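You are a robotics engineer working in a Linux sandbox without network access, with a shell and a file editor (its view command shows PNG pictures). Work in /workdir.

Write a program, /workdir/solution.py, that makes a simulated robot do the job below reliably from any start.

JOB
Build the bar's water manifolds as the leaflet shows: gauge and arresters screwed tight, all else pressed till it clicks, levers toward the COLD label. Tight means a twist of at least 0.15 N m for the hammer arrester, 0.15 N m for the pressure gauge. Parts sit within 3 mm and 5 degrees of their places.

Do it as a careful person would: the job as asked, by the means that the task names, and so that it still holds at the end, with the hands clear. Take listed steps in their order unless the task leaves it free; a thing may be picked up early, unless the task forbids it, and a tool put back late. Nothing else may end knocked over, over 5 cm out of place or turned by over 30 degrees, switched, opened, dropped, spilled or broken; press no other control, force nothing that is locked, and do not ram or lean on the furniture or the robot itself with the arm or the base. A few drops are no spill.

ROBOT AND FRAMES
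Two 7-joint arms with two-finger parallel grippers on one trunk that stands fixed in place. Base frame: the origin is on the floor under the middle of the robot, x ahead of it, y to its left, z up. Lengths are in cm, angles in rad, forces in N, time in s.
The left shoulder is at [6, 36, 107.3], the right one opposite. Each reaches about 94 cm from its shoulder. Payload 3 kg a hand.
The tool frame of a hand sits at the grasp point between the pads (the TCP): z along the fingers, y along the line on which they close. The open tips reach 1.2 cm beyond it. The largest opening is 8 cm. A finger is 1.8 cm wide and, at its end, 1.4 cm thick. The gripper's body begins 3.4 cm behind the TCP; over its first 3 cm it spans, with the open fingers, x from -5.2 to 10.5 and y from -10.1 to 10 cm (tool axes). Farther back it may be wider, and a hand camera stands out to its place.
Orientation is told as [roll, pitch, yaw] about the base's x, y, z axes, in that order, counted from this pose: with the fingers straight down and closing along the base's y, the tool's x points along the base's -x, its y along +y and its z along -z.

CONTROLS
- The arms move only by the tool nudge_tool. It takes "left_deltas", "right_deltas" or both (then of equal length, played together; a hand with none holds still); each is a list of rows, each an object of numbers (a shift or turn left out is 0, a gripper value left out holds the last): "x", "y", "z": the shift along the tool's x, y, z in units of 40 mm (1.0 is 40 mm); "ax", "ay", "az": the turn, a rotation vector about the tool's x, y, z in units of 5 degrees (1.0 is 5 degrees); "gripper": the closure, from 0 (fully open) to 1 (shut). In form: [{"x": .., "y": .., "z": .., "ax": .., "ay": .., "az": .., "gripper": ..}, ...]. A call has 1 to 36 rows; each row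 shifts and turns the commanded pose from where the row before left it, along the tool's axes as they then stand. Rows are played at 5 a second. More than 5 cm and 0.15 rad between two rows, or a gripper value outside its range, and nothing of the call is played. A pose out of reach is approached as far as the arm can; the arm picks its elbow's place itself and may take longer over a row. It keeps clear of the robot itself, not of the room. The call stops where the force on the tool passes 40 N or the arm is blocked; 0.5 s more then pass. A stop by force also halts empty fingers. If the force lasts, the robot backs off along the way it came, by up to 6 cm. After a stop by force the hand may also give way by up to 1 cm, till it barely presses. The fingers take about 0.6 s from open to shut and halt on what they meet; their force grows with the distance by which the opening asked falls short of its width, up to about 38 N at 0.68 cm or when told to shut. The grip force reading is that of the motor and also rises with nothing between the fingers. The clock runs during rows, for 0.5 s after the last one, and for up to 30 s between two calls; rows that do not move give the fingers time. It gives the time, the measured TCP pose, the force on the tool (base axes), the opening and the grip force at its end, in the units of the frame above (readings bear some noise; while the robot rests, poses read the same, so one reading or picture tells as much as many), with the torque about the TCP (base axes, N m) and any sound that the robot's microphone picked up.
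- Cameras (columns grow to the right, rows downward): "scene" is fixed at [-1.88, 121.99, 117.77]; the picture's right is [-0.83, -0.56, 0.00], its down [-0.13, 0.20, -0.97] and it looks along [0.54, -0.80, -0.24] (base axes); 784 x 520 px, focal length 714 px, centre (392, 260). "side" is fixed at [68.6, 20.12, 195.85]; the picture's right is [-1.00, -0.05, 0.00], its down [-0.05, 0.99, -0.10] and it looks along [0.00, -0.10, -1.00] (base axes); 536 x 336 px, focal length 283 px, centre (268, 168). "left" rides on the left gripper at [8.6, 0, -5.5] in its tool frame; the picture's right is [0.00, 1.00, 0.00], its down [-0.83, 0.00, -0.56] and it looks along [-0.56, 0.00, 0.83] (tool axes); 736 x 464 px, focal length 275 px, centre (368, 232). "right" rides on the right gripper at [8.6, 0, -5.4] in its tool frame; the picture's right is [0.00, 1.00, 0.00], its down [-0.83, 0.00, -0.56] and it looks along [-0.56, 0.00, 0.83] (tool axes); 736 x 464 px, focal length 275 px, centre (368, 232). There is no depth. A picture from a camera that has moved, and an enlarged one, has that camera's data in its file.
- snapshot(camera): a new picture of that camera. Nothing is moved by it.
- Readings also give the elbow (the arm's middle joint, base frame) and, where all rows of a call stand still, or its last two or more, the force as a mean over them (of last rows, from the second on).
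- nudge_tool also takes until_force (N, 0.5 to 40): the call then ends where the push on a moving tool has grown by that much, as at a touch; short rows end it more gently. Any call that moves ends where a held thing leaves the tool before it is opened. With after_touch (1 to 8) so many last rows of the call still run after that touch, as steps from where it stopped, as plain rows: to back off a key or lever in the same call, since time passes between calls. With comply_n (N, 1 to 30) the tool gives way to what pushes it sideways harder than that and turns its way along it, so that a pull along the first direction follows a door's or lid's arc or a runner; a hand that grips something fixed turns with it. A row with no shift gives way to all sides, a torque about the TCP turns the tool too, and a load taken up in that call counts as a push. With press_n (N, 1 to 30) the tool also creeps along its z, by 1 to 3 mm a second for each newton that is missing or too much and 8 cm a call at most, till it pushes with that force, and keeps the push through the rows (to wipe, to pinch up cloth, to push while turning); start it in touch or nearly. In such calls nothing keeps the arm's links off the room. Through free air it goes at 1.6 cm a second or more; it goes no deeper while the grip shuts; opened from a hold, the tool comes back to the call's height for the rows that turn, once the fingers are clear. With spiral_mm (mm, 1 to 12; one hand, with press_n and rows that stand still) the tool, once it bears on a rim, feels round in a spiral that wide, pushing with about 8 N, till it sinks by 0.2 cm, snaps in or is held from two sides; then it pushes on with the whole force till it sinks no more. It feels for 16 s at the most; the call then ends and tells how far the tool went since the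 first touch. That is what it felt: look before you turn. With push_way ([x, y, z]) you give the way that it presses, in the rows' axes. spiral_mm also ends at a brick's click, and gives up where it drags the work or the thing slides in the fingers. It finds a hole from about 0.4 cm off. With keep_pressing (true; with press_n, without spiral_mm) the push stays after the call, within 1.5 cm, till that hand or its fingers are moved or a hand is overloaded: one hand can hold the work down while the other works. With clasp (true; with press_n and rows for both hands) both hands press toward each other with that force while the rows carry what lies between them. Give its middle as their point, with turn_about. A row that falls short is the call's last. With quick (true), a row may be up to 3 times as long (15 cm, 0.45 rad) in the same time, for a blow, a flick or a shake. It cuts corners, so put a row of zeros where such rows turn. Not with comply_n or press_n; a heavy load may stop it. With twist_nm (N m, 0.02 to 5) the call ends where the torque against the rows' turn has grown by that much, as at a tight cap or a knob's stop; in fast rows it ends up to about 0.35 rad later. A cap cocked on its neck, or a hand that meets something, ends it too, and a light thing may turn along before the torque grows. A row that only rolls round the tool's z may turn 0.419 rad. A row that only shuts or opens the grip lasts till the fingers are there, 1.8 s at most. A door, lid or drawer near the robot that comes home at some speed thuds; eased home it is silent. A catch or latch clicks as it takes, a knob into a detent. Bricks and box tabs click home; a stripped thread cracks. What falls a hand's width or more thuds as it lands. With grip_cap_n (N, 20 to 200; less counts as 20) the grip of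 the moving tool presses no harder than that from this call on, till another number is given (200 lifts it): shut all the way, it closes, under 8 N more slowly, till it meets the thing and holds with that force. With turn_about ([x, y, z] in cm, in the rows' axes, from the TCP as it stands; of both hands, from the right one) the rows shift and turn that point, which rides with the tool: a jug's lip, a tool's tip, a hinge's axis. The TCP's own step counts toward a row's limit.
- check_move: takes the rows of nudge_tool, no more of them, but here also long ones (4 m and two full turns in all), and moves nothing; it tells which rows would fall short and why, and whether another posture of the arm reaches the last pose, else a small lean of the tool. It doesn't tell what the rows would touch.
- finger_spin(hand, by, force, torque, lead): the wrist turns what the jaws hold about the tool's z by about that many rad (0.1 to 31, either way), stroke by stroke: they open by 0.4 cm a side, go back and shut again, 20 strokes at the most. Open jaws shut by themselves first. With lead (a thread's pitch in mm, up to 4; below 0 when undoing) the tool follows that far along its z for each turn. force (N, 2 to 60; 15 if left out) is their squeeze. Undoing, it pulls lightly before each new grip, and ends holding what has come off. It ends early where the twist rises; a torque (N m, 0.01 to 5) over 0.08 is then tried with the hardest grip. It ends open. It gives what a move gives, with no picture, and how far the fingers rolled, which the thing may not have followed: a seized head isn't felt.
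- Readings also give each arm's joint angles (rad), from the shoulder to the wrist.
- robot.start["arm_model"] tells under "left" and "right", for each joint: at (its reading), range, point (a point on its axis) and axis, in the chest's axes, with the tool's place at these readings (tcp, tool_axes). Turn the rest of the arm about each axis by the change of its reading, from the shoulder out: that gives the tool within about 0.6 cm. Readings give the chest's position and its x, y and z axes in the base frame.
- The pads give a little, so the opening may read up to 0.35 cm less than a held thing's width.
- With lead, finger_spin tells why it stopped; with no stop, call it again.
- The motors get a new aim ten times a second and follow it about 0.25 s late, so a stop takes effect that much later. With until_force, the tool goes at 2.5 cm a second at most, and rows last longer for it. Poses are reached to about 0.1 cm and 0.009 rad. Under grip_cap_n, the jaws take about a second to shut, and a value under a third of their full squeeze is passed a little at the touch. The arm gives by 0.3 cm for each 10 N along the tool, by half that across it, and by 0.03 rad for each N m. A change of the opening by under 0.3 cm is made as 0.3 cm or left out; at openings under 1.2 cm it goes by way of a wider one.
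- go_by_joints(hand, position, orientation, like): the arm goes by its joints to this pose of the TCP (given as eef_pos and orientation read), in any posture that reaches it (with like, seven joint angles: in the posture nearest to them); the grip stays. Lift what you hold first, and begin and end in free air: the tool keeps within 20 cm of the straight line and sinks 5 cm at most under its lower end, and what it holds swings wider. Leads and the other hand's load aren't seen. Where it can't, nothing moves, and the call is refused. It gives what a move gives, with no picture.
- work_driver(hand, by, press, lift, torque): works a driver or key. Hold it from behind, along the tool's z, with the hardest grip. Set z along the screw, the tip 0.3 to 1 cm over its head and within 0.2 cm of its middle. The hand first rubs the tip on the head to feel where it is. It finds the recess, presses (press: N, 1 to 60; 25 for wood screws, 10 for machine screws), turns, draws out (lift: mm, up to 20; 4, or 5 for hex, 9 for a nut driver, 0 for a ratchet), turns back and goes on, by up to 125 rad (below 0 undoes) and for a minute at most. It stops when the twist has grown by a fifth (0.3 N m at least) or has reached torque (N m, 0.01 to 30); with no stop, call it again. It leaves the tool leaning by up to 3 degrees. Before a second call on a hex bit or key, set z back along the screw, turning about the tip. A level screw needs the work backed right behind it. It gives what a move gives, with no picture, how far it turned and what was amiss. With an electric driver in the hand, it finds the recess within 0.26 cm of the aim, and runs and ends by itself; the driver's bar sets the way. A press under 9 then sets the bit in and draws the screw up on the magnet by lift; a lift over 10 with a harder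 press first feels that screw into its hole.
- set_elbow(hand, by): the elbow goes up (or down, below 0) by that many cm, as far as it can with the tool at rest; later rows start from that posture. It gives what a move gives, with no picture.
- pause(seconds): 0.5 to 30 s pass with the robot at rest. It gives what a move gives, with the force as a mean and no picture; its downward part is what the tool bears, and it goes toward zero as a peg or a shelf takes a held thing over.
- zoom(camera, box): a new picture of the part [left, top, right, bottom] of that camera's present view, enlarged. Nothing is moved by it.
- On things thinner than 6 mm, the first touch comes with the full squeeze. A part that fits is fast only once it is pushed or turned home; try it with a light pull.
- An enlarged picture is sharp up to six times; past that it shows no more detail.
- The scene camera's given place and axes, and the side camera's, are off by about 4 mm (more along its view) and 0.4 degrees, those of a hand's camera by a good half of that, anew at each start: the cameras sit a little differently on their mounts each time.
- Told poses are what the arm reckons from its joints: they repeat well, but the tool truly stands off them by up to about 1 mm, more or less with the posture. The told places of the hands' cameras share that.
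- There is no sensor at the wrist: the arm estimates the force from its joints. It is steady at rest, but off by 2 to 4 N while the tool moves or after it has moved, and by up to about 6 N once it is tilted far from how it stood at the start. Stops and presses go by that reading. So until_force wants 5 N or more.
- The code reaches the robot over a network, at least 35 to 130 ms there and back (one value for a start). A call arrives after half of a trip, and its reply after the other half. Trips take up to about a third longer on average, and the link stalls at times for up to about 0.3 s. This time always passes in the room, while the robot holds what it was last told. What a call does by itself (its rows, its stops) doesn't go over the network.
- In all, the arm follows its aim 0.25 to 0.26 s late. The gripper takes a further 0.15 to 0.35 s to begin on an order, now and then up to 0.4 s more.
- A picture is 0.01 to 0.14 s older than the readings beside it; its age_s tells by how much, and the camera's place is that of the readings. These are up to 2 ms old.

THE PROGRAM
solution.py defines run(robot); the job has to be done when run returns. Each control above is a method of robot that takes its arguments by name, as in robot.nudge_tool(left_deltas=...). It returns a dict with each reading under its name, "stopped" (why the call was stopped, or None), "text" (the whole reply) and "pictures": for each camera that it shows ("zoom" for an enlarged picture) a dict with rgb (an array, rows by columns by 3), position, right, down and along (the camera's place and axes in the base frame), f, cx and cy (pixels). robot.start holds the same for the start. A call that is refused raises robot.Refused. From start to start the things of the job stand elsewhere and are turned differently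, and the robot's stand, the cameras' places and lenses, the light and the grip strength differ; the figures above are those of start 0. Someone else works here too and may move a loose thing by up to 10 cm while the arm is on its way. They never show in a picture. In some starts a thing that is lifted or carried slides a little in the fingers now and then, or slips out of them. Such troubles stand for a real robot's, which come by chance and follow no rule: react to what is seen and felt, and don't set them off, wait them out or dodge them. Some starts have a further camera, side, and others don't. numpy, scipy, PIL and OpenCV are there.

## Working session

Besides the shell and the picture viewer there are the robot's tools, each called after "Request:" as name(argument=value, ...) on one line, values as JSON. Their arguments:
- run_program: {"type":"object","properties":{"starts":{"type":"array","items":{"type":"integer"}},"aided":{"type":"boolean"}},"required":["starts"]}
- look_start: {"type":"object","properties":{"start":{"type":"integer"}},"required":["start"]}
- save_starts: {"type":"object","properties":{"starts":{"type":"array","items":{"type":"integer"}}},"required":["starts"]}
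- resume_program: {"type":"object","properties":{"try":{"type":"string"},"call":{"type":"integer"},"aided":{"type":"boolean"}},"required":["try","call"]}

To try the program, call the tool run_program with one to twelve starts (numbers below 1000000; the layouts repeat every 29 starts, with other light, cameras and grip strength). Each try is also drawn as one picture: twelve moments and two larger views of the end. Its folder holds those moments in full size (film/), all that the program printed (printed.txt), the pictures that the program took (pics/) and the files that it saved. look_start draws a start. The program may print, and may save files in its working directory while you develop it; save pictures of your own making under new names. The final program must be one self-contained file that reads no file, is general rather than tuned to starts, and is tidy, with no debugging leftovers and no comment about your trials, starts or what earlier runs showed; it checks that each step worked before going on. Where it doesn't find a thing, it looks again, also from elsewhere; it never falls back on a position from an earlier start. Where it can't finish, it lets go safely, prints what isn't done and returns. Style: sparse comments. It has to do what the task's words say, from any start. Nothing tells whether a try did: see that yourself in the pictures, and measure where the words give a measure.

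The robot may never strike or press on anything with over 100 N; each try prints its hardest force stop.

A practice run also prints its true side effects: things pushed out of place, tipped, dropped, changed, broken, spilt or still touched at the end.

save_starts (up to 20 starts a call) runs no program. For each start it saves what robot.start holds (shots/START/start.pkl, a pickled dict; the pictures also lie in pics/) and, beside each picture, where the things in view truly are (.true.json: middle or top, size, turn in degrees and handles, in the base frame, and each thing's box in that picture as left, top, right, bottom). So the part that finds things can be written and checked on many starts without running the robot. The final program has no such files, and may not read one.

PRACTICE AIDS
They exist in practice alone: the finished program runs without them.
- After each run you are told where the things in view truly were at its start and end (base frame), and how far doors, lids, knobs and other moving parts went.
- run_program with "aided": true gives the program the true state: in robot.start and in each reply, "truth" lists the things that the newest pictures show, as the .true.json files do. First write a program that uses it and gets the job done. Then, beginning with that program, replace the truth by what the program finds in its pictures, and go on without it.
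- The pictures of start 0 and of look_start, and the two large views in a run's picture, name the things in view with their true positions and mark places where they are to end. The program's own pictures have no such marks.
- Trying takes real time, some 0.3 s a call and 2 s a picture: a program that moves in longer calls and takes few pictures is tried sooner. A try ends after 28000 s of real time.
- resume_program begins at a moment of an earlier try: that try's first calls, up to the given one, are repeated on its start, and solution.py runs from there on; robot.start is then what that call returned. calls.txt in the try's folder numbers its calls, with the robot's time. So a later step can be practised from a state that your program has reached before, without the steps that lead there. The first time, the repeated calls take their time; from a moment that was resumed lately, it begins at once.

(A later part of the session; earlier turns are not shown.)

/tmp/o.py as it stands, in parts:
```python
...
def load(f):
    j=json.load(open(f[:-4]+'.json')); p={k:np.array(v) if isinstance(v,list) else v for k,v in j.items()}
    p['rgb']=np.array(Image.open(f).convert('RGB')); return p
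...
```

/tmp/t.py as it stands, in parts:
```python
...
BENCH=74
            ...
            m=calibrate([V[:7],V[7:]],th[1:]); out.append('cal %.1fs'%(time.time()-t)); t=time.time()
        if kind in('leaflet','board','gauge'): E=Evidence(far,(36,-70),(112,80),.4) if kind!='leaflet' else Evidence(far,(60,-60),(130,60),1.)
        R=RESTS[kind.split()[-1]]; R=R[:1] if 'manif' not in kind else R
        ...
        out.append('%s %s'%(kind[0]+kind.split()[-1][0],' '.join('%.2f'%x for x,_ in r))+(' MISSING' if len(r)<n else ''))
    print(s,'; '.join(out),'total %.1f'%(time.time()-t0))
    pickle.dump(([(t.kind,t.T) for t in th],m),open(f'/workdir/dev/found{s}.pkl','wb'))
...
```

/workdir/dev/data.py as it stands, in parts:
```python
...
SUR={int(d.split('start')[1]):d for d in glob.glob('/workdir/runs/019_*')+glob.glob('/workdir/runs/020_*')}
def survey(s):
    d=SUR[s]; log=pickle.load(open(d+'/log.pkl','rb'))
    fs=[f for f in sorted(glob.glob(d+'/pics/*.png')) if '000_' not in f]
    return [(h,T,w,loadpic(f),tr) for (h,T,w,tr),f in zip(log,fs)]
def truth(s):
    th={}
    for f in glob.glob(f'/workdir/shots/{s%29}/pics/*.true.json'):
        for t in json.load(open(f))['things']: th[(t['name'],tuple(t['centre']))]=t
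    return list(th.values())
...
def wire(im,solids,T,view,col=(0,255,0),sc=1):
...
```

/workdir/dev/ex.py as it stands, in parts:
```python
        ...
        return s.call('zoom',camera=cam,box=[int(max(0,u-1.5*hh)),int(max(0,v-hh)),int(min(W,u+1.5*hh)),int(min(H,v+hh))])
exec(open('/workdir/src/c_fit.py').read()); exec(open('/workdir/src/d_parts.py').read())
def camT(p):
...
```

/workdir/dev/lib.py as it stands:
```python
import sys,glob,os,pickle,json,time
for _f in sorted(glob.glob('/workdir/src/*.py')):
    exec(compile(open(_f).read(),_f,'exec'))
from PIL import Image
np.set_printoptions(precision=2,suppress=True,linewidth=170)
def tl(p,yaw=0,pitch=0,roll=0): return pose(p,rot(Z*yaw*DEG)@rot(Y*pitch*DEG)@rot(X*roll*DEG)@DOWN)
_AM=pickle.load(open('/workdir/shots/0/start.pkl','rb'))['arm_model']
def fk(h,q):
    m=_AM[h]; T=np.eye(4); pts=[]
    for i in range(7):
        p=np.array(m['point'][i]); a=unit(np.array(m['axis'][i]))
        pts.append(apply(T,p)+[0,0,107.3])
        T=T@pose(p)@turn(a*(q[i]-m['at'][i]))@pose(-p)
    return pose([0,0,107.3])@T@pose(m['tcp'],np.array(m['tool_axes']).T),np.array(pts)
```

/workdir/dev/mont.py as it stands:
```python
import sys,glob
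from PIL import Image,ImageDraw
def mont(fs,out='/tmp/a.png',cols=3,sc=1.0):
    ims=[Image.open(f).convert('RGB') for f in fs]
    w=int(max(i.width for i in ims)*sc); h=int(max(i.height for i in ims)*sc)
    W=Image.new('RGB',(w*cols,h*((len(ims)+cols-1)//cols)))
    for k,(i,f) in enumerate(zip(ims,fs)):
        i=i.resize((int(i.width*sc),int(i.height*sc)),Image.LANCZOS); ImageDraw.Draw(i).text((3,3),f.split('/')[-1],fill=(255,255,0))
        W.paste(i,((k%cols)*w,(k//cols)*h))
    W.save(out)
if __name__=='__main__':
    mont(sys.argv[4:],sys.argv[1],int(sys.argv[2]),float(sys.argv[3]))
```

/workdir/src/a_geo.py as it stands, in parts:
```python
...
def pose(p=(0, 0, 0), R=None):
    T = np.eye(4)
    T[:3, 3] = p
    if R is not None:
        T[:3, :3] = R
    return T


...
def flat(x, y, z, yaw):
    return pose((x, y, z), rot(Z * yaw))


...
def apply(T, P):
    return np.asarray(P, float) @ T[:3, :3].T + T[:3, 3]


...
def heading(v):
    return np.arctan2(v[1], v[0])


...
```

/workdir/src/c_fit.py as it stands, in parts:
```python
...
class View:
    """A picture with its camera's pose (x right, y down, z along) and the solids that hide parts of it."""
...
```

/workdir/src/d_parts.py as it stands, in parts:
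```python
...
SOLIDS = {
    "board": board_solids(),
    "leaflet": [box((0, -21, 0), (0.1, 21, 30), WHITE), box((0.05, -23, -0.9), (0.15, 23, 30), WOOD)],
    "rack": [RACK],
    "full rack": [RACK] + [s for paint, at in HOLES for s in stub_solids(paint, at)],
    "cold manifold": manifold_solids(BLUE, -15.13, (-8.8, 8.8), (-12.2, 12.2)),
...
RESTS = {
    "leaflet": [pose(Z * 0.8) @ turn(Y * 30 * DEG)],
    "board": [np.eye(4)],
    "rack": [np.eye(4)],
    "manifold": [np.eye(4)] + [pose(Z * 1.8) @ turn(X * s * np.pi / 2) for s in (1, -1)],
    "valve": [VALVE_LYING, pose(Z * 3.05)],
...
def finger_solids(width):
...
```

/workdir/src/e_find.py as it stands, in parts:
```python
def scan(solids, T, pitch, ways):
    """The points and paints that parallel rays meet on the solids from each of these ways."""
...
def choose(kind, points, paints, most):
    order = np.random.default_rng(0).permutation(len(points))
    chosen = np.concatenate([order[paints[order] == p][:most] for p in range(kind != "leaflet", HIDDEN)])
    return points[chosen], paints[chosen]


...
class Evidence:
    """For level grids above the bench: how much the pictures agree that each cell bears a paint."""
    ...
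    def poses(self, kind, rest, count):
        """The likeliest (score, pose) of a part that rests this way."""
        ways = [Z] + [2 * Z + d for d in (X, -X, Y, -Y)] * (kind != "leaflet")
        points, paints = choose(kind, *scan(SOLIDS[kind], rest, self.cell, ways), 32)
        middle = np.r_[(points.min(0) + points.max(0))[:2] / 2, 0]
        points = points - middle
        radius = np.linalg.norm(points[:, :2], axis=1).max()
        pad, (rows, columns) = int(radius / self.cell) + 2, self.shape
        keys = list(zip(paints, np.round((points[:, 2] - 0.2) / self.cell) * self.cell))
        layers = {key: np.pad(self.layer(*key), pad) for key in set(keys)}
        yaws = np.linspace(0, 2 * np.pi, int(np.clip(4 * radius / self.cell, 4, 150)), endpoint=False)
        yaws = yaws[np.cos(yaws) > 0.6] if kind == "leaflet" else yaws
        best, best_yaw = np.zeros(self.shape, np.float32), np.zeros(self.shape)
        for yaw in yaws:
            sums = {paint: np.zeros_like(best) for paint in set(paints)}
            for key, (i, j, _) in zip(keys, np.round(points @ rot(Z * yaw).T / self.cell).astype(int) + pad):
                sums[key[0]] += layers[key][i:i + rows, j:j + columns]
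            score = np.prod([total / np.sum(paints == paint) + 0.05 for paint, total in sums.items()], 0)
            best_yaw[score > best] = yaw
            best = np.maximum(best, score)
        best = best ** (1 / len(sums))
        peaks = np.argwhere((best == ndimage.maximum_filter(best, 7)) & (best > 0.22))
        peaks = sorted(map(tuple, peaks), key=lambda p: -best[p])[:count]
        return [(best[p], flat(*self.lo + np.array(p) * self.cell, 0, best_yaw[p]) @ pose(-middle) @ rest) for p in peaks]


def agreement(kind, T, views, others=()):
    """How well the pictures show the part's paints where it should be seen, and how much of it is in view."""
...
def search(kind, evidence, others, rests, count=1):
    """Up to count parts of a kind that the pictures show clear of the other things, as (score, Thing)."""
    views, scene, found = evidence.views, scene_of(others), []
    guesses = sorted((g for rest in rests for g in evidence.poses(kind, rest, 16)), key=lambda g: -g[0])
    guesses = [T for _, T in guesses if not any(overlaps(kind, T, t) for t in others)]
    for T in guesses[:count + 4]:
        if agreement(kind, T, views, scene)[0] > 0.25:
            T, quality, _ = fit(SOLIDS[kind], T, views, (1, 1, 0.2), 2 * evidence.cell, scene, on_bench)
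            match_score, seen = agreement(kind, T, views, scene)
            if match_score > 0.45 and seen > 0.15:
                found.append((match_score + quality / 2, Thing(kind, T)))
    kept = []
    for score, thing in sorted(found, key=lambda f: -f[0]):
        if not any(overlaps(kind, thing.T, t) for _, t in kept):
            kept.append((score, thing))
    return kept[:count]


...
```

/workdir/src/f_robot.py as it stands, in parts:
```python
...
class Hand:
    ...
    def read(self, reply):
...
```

```bash
cd /workdir; cat > /tmp/t4.py <<'EOF'
exec(open('/workdir/dev/data.py').read())
s=0
S=survey(s); V=[View(p,hiders=[(finger_solids(w),T)]) for h,T,w,p,tr in S]
far=[V[i] for i in (0,1,5,6,7,8,12,13)]
T=flat(92.3,-3.6,74,-6*DEG)@RESTS['leaflet'][0]
print(agreement('leaflet',T,far))
T2,q,n=fit(SOLIDS['leaflet'],T,far,(1,1,.2),2,(),on_bench); print(T2[:3,3],q,n)
P,pa=scan(SOLIDS['leaflet'],T,1,[Z]); print(np.bincount(pa),P[pa==6][:,2].mean())
ims=[]
for i in (5,12,1,8):
    im=S[i][3]['rgb'].copy(); wire(im,SOLIDS['leaflet'],T2,V[i]); ims.append(im)
Image.fromarray(np.vstack([np.hstack(ims[:2]),np.hstack(ims[2:])])).save('/tmp/a.png')
EOF
python /tmp/t4.py
```

```text
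(np.float64(0.6440493724471134), np.float64(0.8193284209791615))
[92.21 -3.83 74.8 ] 0.45514950166112955 903
[ 86   0   0   0   0   0 660] 87.88683436551142
```

```bash
cd /workdir; python - <<'EOF'
s=open('src/e_find.py').read()
s=s.replace('''        points, paints = choose(kind, *scan(SOLIDS[kind], rest, self.cell, ways), 32)
''','''        points, paints = scan(SOLIDS[kind], rest, self.cell, ways)
        low = points[:, 2] < BENCH + 12
        points, paints = choose(kind, points[low], paints[low], 32)
''')
open('src/e_find.py','w').write(s)
s=open('src/d_parts.py').read()
s="BENCH = 74.0\n"+s
open('src/d_parts.py','w').write(s)
EOF
sed -i "s/    print(s,'; '.join(out)/    print(s,th[0].T[:2,3],round(heading(th[0].T[:3,1])\/DEG-90),'; '.join(out)/" /tmp/t.py
export OMP_NUM_THREADS=1 OPENBLAS_NUM_THREADS=1; (python /tmp/t.py 0 1 2 3 9 10 11 12 > /tmp/o1 2>&1 &  python /tmp/t.py 14 15 16 17 18 20 21 22 > /tmp/o2 2>&1; wait); cat /tmp/o1 /tmp/o2
```

```text
0 [99.17 -8.53] 3 ll 0.77 0.74; bb 0.80; cm 0.90; hm 0.96; fr 0.75; cal 0.7s; gg 0.99; aa 1.06 0.96 0.52; cv 1.08 1.02 1.01; hv 1.09 1.05 1.04 total 11.4
1 [101.89  12.99] 4 ll 0.86 0.72; bb 0.97; cm 0.89; hm 1.02; fr 0.75; cal 0.6s; gg 0.82 0.54; aa 0.98 0.86; cv 1.01 0.99 0.95; hv 1.00 0.93 0.93 total 10.3
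2 [98.7  -4.55] 9 ll 0.83 0.83; bb 0.71; cm 0.85; hm 0.90; fr 0.78; cal 0.6s; gg 0.99 0.54; aa 0.94 0.89; cv 1.05 1.03 1.02; hv 1.06 1.04 1.01 total 9.4
3 [99.13  4.16] -3 ll 0.77 0.73; bb 0.94; cm 0.97; hm 0.98; fr 0.77; cal 0.7s; gg 0.91; aa 1.07 1.01; cv 1.09 1.08 1.05; hv 1.13 1.12 1.08 total 10.6
9 [98.6   4.87] 3 ll 0.84 0.73; bb 0.85; cm 0.81; hm 1.07; fr 0.69; cal 0.6s; gg 0.95 0.50; aa 1.02 0.95 0.57; cv 1.02 0.98 0.96; hv 1.04 0.97 0.96 total 10.7
10 [ 94.33 -10.67] 22 ll 0.66 0.63; bb 0.65; cm 0.80; hm 0.85; fr 0.77; cal 0.7s; gg 1.06; aa 1.07 1.00 0.56; cv 1.09 1.09 1.05; hv 1.16 1.12 1.09 total 10.7
11 [98.95 14.69] -3 ll 0.66 0.65; bb 0.87; cm 0.92; hm 0.95; fr 0.74; cal 0.7s; gg 0.93; aa 0.97 0.93; cv 1.04 1.02 1.00; hv 1.10 1.08 1.05 total 10.4
12 [ 98.47 -14.73] 4 ll 0.73 0.61; bb 0.77; cm 0.86; hm 0.94; fr 0.74; cal 0.7s; gg 0.95 0.58; aa 1.12 0.99; cv 1.10 1.03 0.94; hv 1.05 1.04 1.02 total 10.5
14 [98.23 10.52] -7 ll 0.70 0.62; bb 0.78; cm 0.78; hm 0.87; fr 0.74; cal 0.7s; gg 0.86; aa 1.03 1.01; cv 1.00 0.99 0.93; hv 1.07 1.02 0.99 total 11.0
15 [97.51 -0.55] -1 ll 0.84 0.71; bb 0.80; cm 0.88; hm 1.02; fr 0.76; cal 0.6s; gg 0.98 0.54; aa 1.05 1.05; cv 1.12 1.07 1.05; hv 1.13 1.08 1.08 total 10.8
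16 [93.57 -3.21] 11 ll 0.64 0.61; bb 0.75; cm 0.77; hm 0.94; fr  MISSING; cal 0.4s; gg 0.84 0.68; aa 1.02 0.98; cv 1.00 0.99 0.97; hv 1.04 1.04 1.03 total 9.4
17 [96.55 -5.44] -3 ll 0.88 0.62; bb 0.91; cm 0.97; hm 1.01; fr 0.86; cal 0.7s; gg 0.99; aa 1.08 1.01 0.54; cv 1.05 1.03 1.02; hv 1.06 1.05 1.02 total 10.9
18 [100.73 -10.87] -3 ll 0.85 0.78; bb 0.84; cm 0.89; hm 1.00; fr  MISSING; cal 0.5s; gg 0.93 0.54; aa 0.97 0.96; cv 1.08 1.05 1.04; hv 1.10 1.07 1.05 total 9.8
20 [99.94 15.56] -5 ll 0.52; bb 0.95; cm 1.06; hm 0.96; fr 0.90; cal 0.7s; gg 0.79; aa 1.03 1.00; cv 1.07 1.01 0.98; hv 1.04 1.02 1.00 total 9.7
21 [98.11 23.54] -3 ll 0.73 0.70; bb 0.89; cm 0.92; hm 0.91; fr 0.64; cal 0.7s; gg 0.98 0.60; aa 1.05 1.00; cv 1.09 1.06 0.94; hv 1.06 1.03 1.00 total 10.7
22 [99.79 11.14] 5 ll 0.86 0.80; bb 0.81; cm 0.87; hm 1.05; fr 0.73; cal 0.7s; gg 0.95 0.57; aa 0.98 0.96; cv 1.09 1.05 1.03; hv 1.10 1.06 1.06 total 10.7
```

```bash
cd /workdir; sed -i 's/box((0.05, -23, -0.9), (0.15, 23, 30), WOOD)/box((0.05, -23, -2), (0.15, 23, 30), WOOD)/' src/d_parts.py
python - <<'EOF'
s=open('/workdir/src/e_find.py').read()
s=s.replace("low = points[:, 2] < BENCH + 12",'low = points[:, 2] < BENCH + (3 if kind == "leaflet" else 99)')
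s=s.replace("choose(kind, points[low], paints[low], 32)",'choose(kind, points[low], paints[low], 200 if kind == "leaflet" else 32)')
open('/workdir/src/e_find.py','w').write(s)
EOF
cat > /tmp/t3.py <<'EOF'
exec(open('/workdir/dev/data.py').read())
for s in sorted(SUR):
    S=survey(s); V=[View(p,hiders=[(finger_solids(w),T)]) for h,T,w,p,tr in S]
    far=[V[i] for i in (0,1,5,6,7,8,12,13)]
    E=Evidence(far,(70,-45),(115,55),.4); o=[]; t=time.time()
    for sc,T in E.poses('leaflet',pose(Z*74)@RESTS['leaflet'][0],2):
        T2,q,n=fit(SOLIDS['leaflet'],T,far,(1,1,.2),2,(),on_bench)
        o+=[round(sc,2),T[:2,3],round(heading(T[:3,1])/DEG-90),round(agreement('leaflet',T2,far)[0],2),T2[:2,3],round(heading(T2[:3,1])/DEG-90),round(q,2),'|']
    print(s,*o,round(time.time()-t,1))
EOF
python /tmp/t3.py
```

```text
0 0.84 [91.82 -4.99] -5 0.64 [92.21 -3.84] -7 0.44 | 0.82 [91.42 -9.39] -5 0.51 [91.46 -9.16] -6 0.34 | 0.5
1 0.88 [93.83 12.24] -12 0.68 [94.08 12.89] -11 0.6 | 0.84 [93.03  8.24] -12 0.51 [92.96  7.53] -12 0.3 | 0.5
2 0.87 [92.62 -8.61] 5 0.7 [92.85 -8.78] 4 0.5 | 0.84 [ 93.42 -15.41] 5 0.57 [ 93.27 -14.34] 4 0.28 | 0.5
3 0.87 [93.82 -1.78] -7 0.65 [93.98 -1.04] -8 0.59 | 0.85 [93.42 -4.98] -7 0.55 [93.49 -4.66] -7 0.34 | 0.4
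9 0.83 [92.62 -0.61] 2 0.64 [93.29 -0.25] 0 0.44 | 0.82 [93.02 -5.01] 2 0.56 [92.77 -5.57] 0 0.21 | 0.5
10 0.85 [92.63 -7.44] 12 0.64 [92.77 -6.8 ] 11 0.3 | 0.85 [92.23 -5.84] 12 0.63 [92.91 -6.71] 11 0.36 | 0.5
11 0.81 [93.42  8.21] -2 0.6 [93.61  8.79] -4 0.56 | 0.78 [93.02  1.81] -5 0.47 [93.11  2.04] -4 0.29 | 0.5
12 0.85 [93.82 -8.57] -10 0.58 [93.97 -8.57] -10 0.34 | 0.82 [ 93.02 -12.97] -10 0.51 [ 92.91 -12.89] -10 0.23 | 0.5
14 0.84 [93.02  5.02] -7 0.61 [93.12  5.21] -7 0.32 | 0.8 [92.22 -0.18] -7 0.48 [92.15  0.09] -8 0.23 | 0.5
15 0.85 [91.02 -6.19] -2 0.65 [91.17 -5.63] -4 0.37 | 0.82 [ 90.62 -12.99] -2 0.49 [ 90.6 -12.7] -3 0.24 | 0.5
16 0.81 [93.42 -1.42] 7 0.61 [93.88 -1.09] 6 0.5 | 0.77 [ 94.62 -10.62] 7 0.46 [94.31 -9.88] 5 0.21 | 0.5
17 0.88 [96.22 -6.19] -2 0.69 [96.55 -5.44] -3 0.53 | 0.81 [ 95.82 -15.79] -2 0.47 [ 95.98 -14.18] -3 0.38 | 0.4
18 0.85 [93.82 -4.99] -5 0.62 [93.91 -4.69] -6 0.47 | 0.81 [ 92.62 -15.38] -7 0.5 [ 92.88 -13.39] -6 0.31 | 0.5
20 0.75 [99.03 11.36] 12 0.48 [99.04 11.14] 12 0.52 | 0.72 [100.23   6.16] 14 0.4 [100.23   5.64] 12 0.29 | 0.5
21 0.83 [91.82 15.8 ] 0 0.63 [92.2  15.91] 0 0.53 | 0.78 [91.82  6.2 ] 0 0.42 [91.36  6.77] 0 0.12 | 0.5
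22 0.91 [93.42  7.8 ] 0 0.69 [93.22  7.55] 0 0.56 | 0.83 [93.42 -2.2 ] 0 0.49 [93.44 -1.23] 1 0.31 | 0.5
```

```bash
cd /workdir; sed -i 's/match_score > 0.45/match_score > 0.4/' src/e_find.py; python - <<'EOF'
s=open('/tmp/t.py').read()
s=s.replace("if kind in('leaflet','board','gauge'): E=Evidence(far,(36,-70),(112,80),.4) if kind!='leaflet' else Evidence(far,(60,-60),(130,60),1.)","if kind in('leaflet','gauge'): E=Evidence(far,(38,-66),(108,76),.4)")
open('/workdir/dev/t_find.py','w').write(s)
EOF
export OMP_NUM_THREADS=1 OPENBLAS_NUM_THREADS=1; (python dev/t_find.py 0 1 2 3 9 10 11 12 > /tmp/o1 2>&1 &  python dev/t_find.py 14 15 16 17 18 20 21 22 > /tmp/o2 2>&1; wait); cat /tmp/o1 /tmp/o2 | cut -c1-150; python dev/mont.py /tmp/a.png 2 0.66 /tmp/a16.png /tmp/a18.png /tmp/a20.png /tmp/a22.png
```

```text
0 [92.16 -4.24] -6 ll 0.85 0.74; bb 0.80; cm 0.90; hm 0.96; fr 0.75; cal 0.6s; gg 0.99; aa 1.06 0.96 0.53; cv 1.08 1.02 1.01 0.51; hv 1.09 1.05 1.04 t
1 [94.08 12.89] -11 ll 0.98 0.82; bb 0.97; cm 0.89; hm 1.02; fr 0.75; cal 0.6s; gg 0.82; aa 0.98 0.86; cv 1.01 0.99 0.95; hv 1.00 0.93 0.93 total 9.8
2 [92.85 -8.78] 4 ll 0.95 0.78; bb 0.71; cm 0.85; hm 0.90; fr 0.78; cal 0.6s; gg 0.99; aa 0.94 0.89 0.50; cv 1.05 1.03 1.02; hv 1.06 1.04 1.01 total 8
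3 [93.98 -1.05] -8 ll 0.96; bb 0.94; cm 0.97; hm 0.98; fr 0.77; cal 0.7s; gg 0.91; aa 1.07 1.01 0.53; cv 1.09 1.08 1.05; hv 1.13 1.12 1.08 total 10.2
9 [92.73 -0.48] 2 ll 0.82 0.62; bb 0.85; cm 0.81; hm 1.07; fr 0.69; cal 0.7s; gg 0.95; aa 1.02 0.95 0.57; cv 1.02 0.98 0.96; hv 1.04 0.97 0.96 total 1
10 [92.39 -6.36] 12 ll 0.87; bb 0.65; cm 0.80; hm 0.85; fr 0.77; cal 0.7s; gg 1.06; aa 1.07 1.00 0.56; cv 1.09 1.09 1.05; hv 1.16 1.12 1.09 total 10.7
11 [93.65  8.47] -3 ll 0.84 0.58; bb 0.87; cm 0.92; hm 0.95; fr 0.74; cal 0.7s; gg 0.93; aa 0.97 0.93 0.53; cv 1.04 1.02 1.00; hv 1.10 1.08 1.05 total
12 [93.97 -8.56] -10 ll 0.77; bb 0.77; cm 0.86; hm 0.94; fr 0.74; cal 0.8s; gg 0.95 0.55; aa 1.12 0.99 0.48; cv 1.10 1.03 0.94; hv 1.05 1.04 1.02 tota
14 [93.09  5.19] -7 ll 0.78 0.68; bb 0.78; cm 0.78; hm 0.87 0.44; fr 0.74; cal 0.6s; gg 0.86; aa 1.03 1.01 0.49; cv 1.00 0.99 0.93; hv 1.07 1.02 0.99 
15 [91.16 -5.64] -4 ll 0.85 0.65; bb 0.80; cm 0.88; hm 1.02; fr 0.76; cal 0.6s; gg 0.98; aa 1.05 1.05 0.50; cv 1.12 1.07 1.05; hv 1.13 1.08 1.08 total
16 [93.39 -1.44] 8 ll 0.76 0.67; bb 0.75; cm 0.77; hm 0.94; fr 0.61; cal 0.5s; gg 0.84; aa 1.01 0.97 0.51; cv 0.98 0.98 0.95; hv 1.05 1.05 1.03 total 
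17 [96.45 -5.66] -3 ll 0.95 0.77; bb 0.91; cm 0.97; hm 1.01; fr 0.86; cal 0.7s; gg 0.99; aa 1.08 1.01 0.54; cv 1.05 1.03 1.02; hv 1.06 1.05 1.02 total
18 [93.89 -4.69] -6 ll 0.86 0.79; bb 0.84; cm 0.89; hm 1.00; fr 0.59; cal 0.6s; gg 0.94; aa 1.00 0.97 0.53; cv 1.08 1.05 1.05; hv 1.10 1.07 1.05 total
20 [99.04 11.14] 12 ll 0.73 0.54; bb 0.95; cm 1.06; hm 0.96; fr 0.90; cal 0.8s; gg 0.79; aa 1.03 1.00 0.51; cv 1.07 1.01 0.98; hv 1.04 1.02 1.00 total
21 [92.24 15.89] 0 ll 0.87 0.70; bb 0.89; cm 0.92; hm 0.91; fr 0.64; cal 0.8s; gg 0.98; aa 1.05 1.00 0.50; cv 1.09 1.06 0.94; hv 1.06 1.03 1.00 total 
22 [93.22  7.55] 0 ll 0.97 0.74; bb 0.81; cm 0.87; hm 1.05; fr 0.73; cal 0.7s; gg 0.95; aa 0.99 0.95; cv 1.09 1.05 1.03; hv 1.10 1.07 1.05 total 11.1
```

View /tmp/a.png

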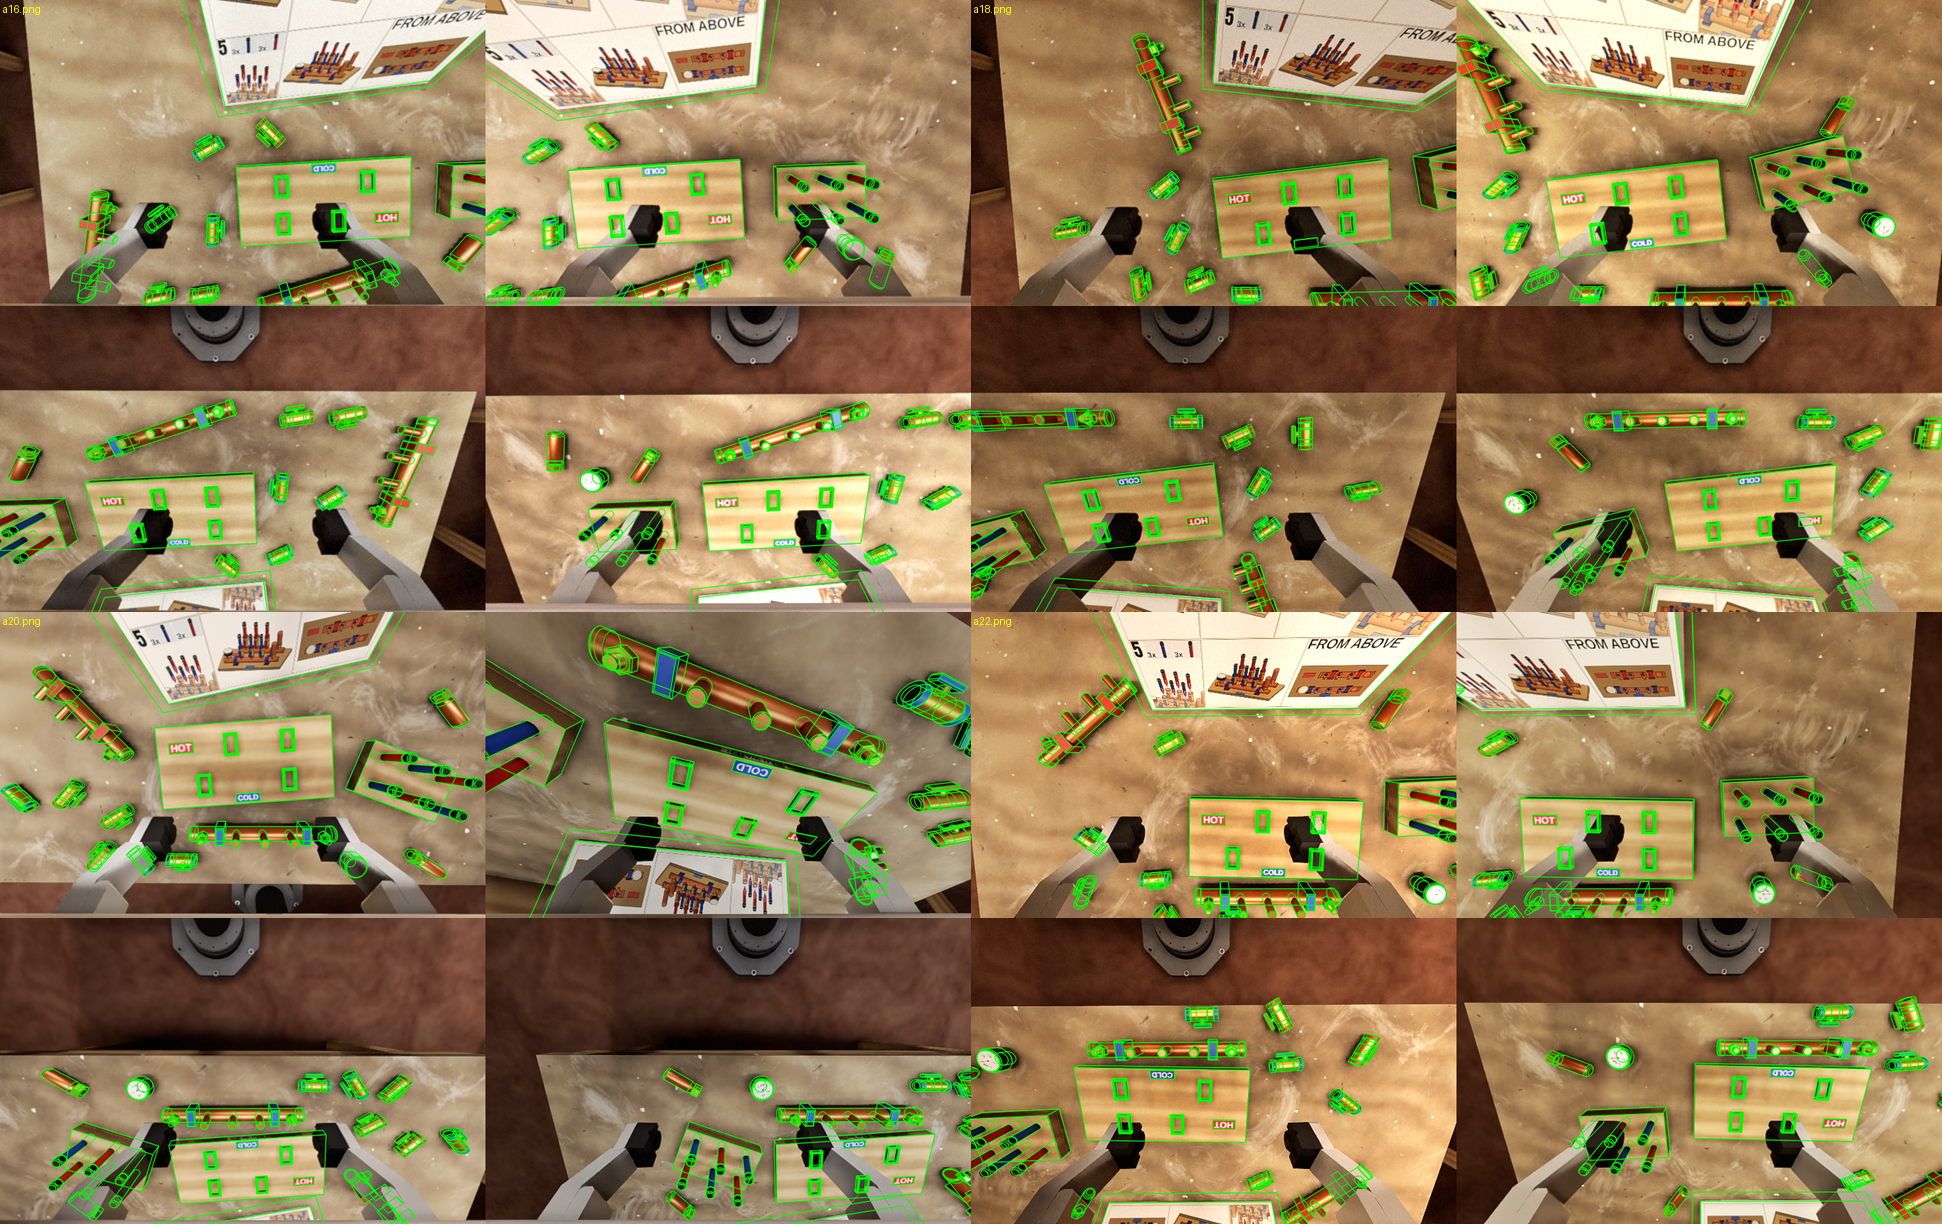

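```bash
cd /workdir; cat > /tmp/t3.py <<'EOF'
exec(open('/workdir/dev/data.py').read())
for s in sorted(SUR):
    th,m=pickle.load(open(f'/workdir/dev/found{s}.pkl','rb')); tr=truth(s); d=dict(th)
    g=lambda n:[t for t in tr if t['name']==n]
    b=g('manifold board')[0]; c=g('cold manifold')[0]
    st=np.array([t['centre'][:2] for t in g('pipe stub')]).mean(0)
    a=[(apply(T,[0,0,4.1])[:2].round(0).tolist(),round(heading(T[:3,2])/DEG)) for k,T in th if k=='arrester']
    print(s,d['board'][:2,3]-b['centre'][:2],d['cold manifold'][:2,3]-c['centre'][:2],d['full rack'][:2,3]-st,'mounts',m[0][:3,3],m[1][:3,3],'arr',a,'g',d['gauge'][:2,3].round(0))
for h,T,w,p,tr in survey(20)[7:]: print(T[:3,3],Rotation.from_matrix(T[:3,:3]@DOWN).as_euler('xyz',degrees=True))
EOF
python /tmp/t3.py; tail -12 runs/020_start20/calls.txt | cut -c1-260
```

```text
0 [-0.06  0.01] [-0.08 -0.04] [-0.02  0.04] mounts [0.18 0.02 0.4 ] [-0.17 -0.2  -0.23] arr [([63.0, -17.0], -77), ([74.0, -46.0], -53)] g [ 61. -32.]
1 [0.04 0.05] [0.02 0.12] [0.1  0.08] mounts [0.   0.02 0.13] [ 0.09 -0.08 -0.11] arr [([69.0, -13.0], 136), ([56.0, -27.0], -49)] g [ 57. -13.]
2 [ 0.   -0.01] [-0.04 -0.02] [-0.11 -0.02] mounts [-0.   -0.04 -0.53] [0.18 0.19 0.26] arr [([50.0, -26.0], -29), ([85.0, -28.0], 35)] g [ 55. -33.]
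3 [0.01 0.  ] [-0.02  0.06] [0.06 0.06] mounts [ 0.23 -0.12  0.11] [-0.02 -0.16  0.2 ] arr [([64.0, -34.0], -50), ([52.0, -32.0], -25)] g [ 67. -52.]
9 [ 0.02 -0.01] [-0.06 -0.01] [ 0.   -0.03] mounts [ 0.05 -0.08 -0.12] [0.08 0.03 0.27] arr [([68.0, -17.0], 15), ([87.0, -6.0], -87)] g [ 57. -35.]
10 [-0.   -0.03] [ 0.01 -0.01] [0.07 0.  ] mounts [ 0.12 -0.01  0.16] [ 0.2   0.1  -0.56] arr [([48.0, -22.0], 19), ([54.0, -39.0], 34)] g [ 59. -21.]
11 [-0.03  0.04] [-0.07  0.06] [-0.    0.03] mounts [0.03 0.05 0.04] [-0.12 -0.12  0.03] arr [([55.0, -32.0], 2), ([60.0, -20.0], 96)] g [ 53. -20.]
12 [-0.09 -0.06] [-0.04 -0.05] [-0.13 -0.02] mounts [ 0.03  0.15 -0.11] [ 0.15  0.15 -0.33] arr [([92.0, -37.0], 10), ([61.0, -34.0], 64)] g [ 52. -24.]
14 [0.04 0.02] [0.06 0.04] [ 0.17 -0.03] mounts [ 0.25 -0.04 -0.15] [-0.05 -0.19  0.  ] arr [([93.0, -30.0], -96), ([83.0, -16.0], -87)] g [ 59. -22.]
15 [-0.03  0.  ] [-0.01 -0.04] [ 0.03 -0.05] mounts [0.27 0.08 0.14] [-0.03  0.04  0.17] arr [([49.0, -11.0], -148), ([57.0, -26.0], 176)] g [ 58. -49.]
16 [0.11 0.01] [ 0.04 -0.04] [ 0.08 -0.11] mounts [0.02 0.17 0.15] [ 0.01 -0.18 -0.44] arr [([60.0, -32.0], -37), ([56.0, -50.0], 165)] g [ 62. -42.]
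17 [0.04 0.08] [0.02 0.01] [0.06 0.03] mounts [ 0.07 -0.13 -0.08] [ 0.06 -0.12  0.3 ] arr [([68.0, -49.0], -64), ([62.0, -36.0], 113)] g [ 70. -32.]
18 [ 0.04 -0.1 ] [-0.05 -0.1 ] [ 0.04 -0.12] mounts [0.02 0.07 0.35] [-0.09 -0.07  0.07] arr [([89.0, -44.0], 149), ([57.0, -41.0], 40)] g [ 67. -53.]
20 [-0.05 -0.05] [-0.03 -0.09] [-0.05 -0.07] mounts [-0.1  -0.   -0.13] [-0.09 -0.   -0.1 ] arr [([61.0, -24.0], -122), ([94.0, -27.0], -140)] g [61. -7.]
21 [-0.1  -0.07] [-0.05 -0.05] [-0.11 -0.03] mounts [ 0.04  0.04 -0.04] [-0.11 -0.17  0.02] arr [([63.0, -12.0], 10), ([65.0, -26.0], -137)] g [ 52. -14.]
22 [ 0.06 -0.03] [ 0.02 -0.04] [-0.06 -0.01] mounts [ 0.01 -0.    0.26] [0.27 0.08 0.44] arr [([93.0, -20.0], 147), ([57.0, -40.0], 68)] g [ 55. -29.]
[ 52.03 -49.9  103.99] [-0.11 20.17 -0.23]
[ 54.91 -14.17 103.97] [-0.   20.    0.11]
[70.55 12.39 88.93] [-0.11 -0.11  0.  ]
[71.09 11.71 89.  ] [-0.11 -0.    6.99]
[71.58 10.97 89.02] [-0.06  0.   14.5 ]
[71.64 10.64 89.33] [-1.32  0.23 20.4 ]
[ 81.75 -45.9  103.91] [ -0.11  29.79 179.74]
25 37.4 s nudge_tool
26 37.5 s snapshot
27 38.6 s nudge_tool
28 38.7 s snapshot
29 39.7 s nudge_tool
30 39.8 s snapshot
31 40.6 s nudge_tool
32 41.4 s nudge_tool
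33 41.5 s snapshot
34 48.3 s nudge_tool
35 48.4 s snapshot
36 54.7 s nudge_tool
```

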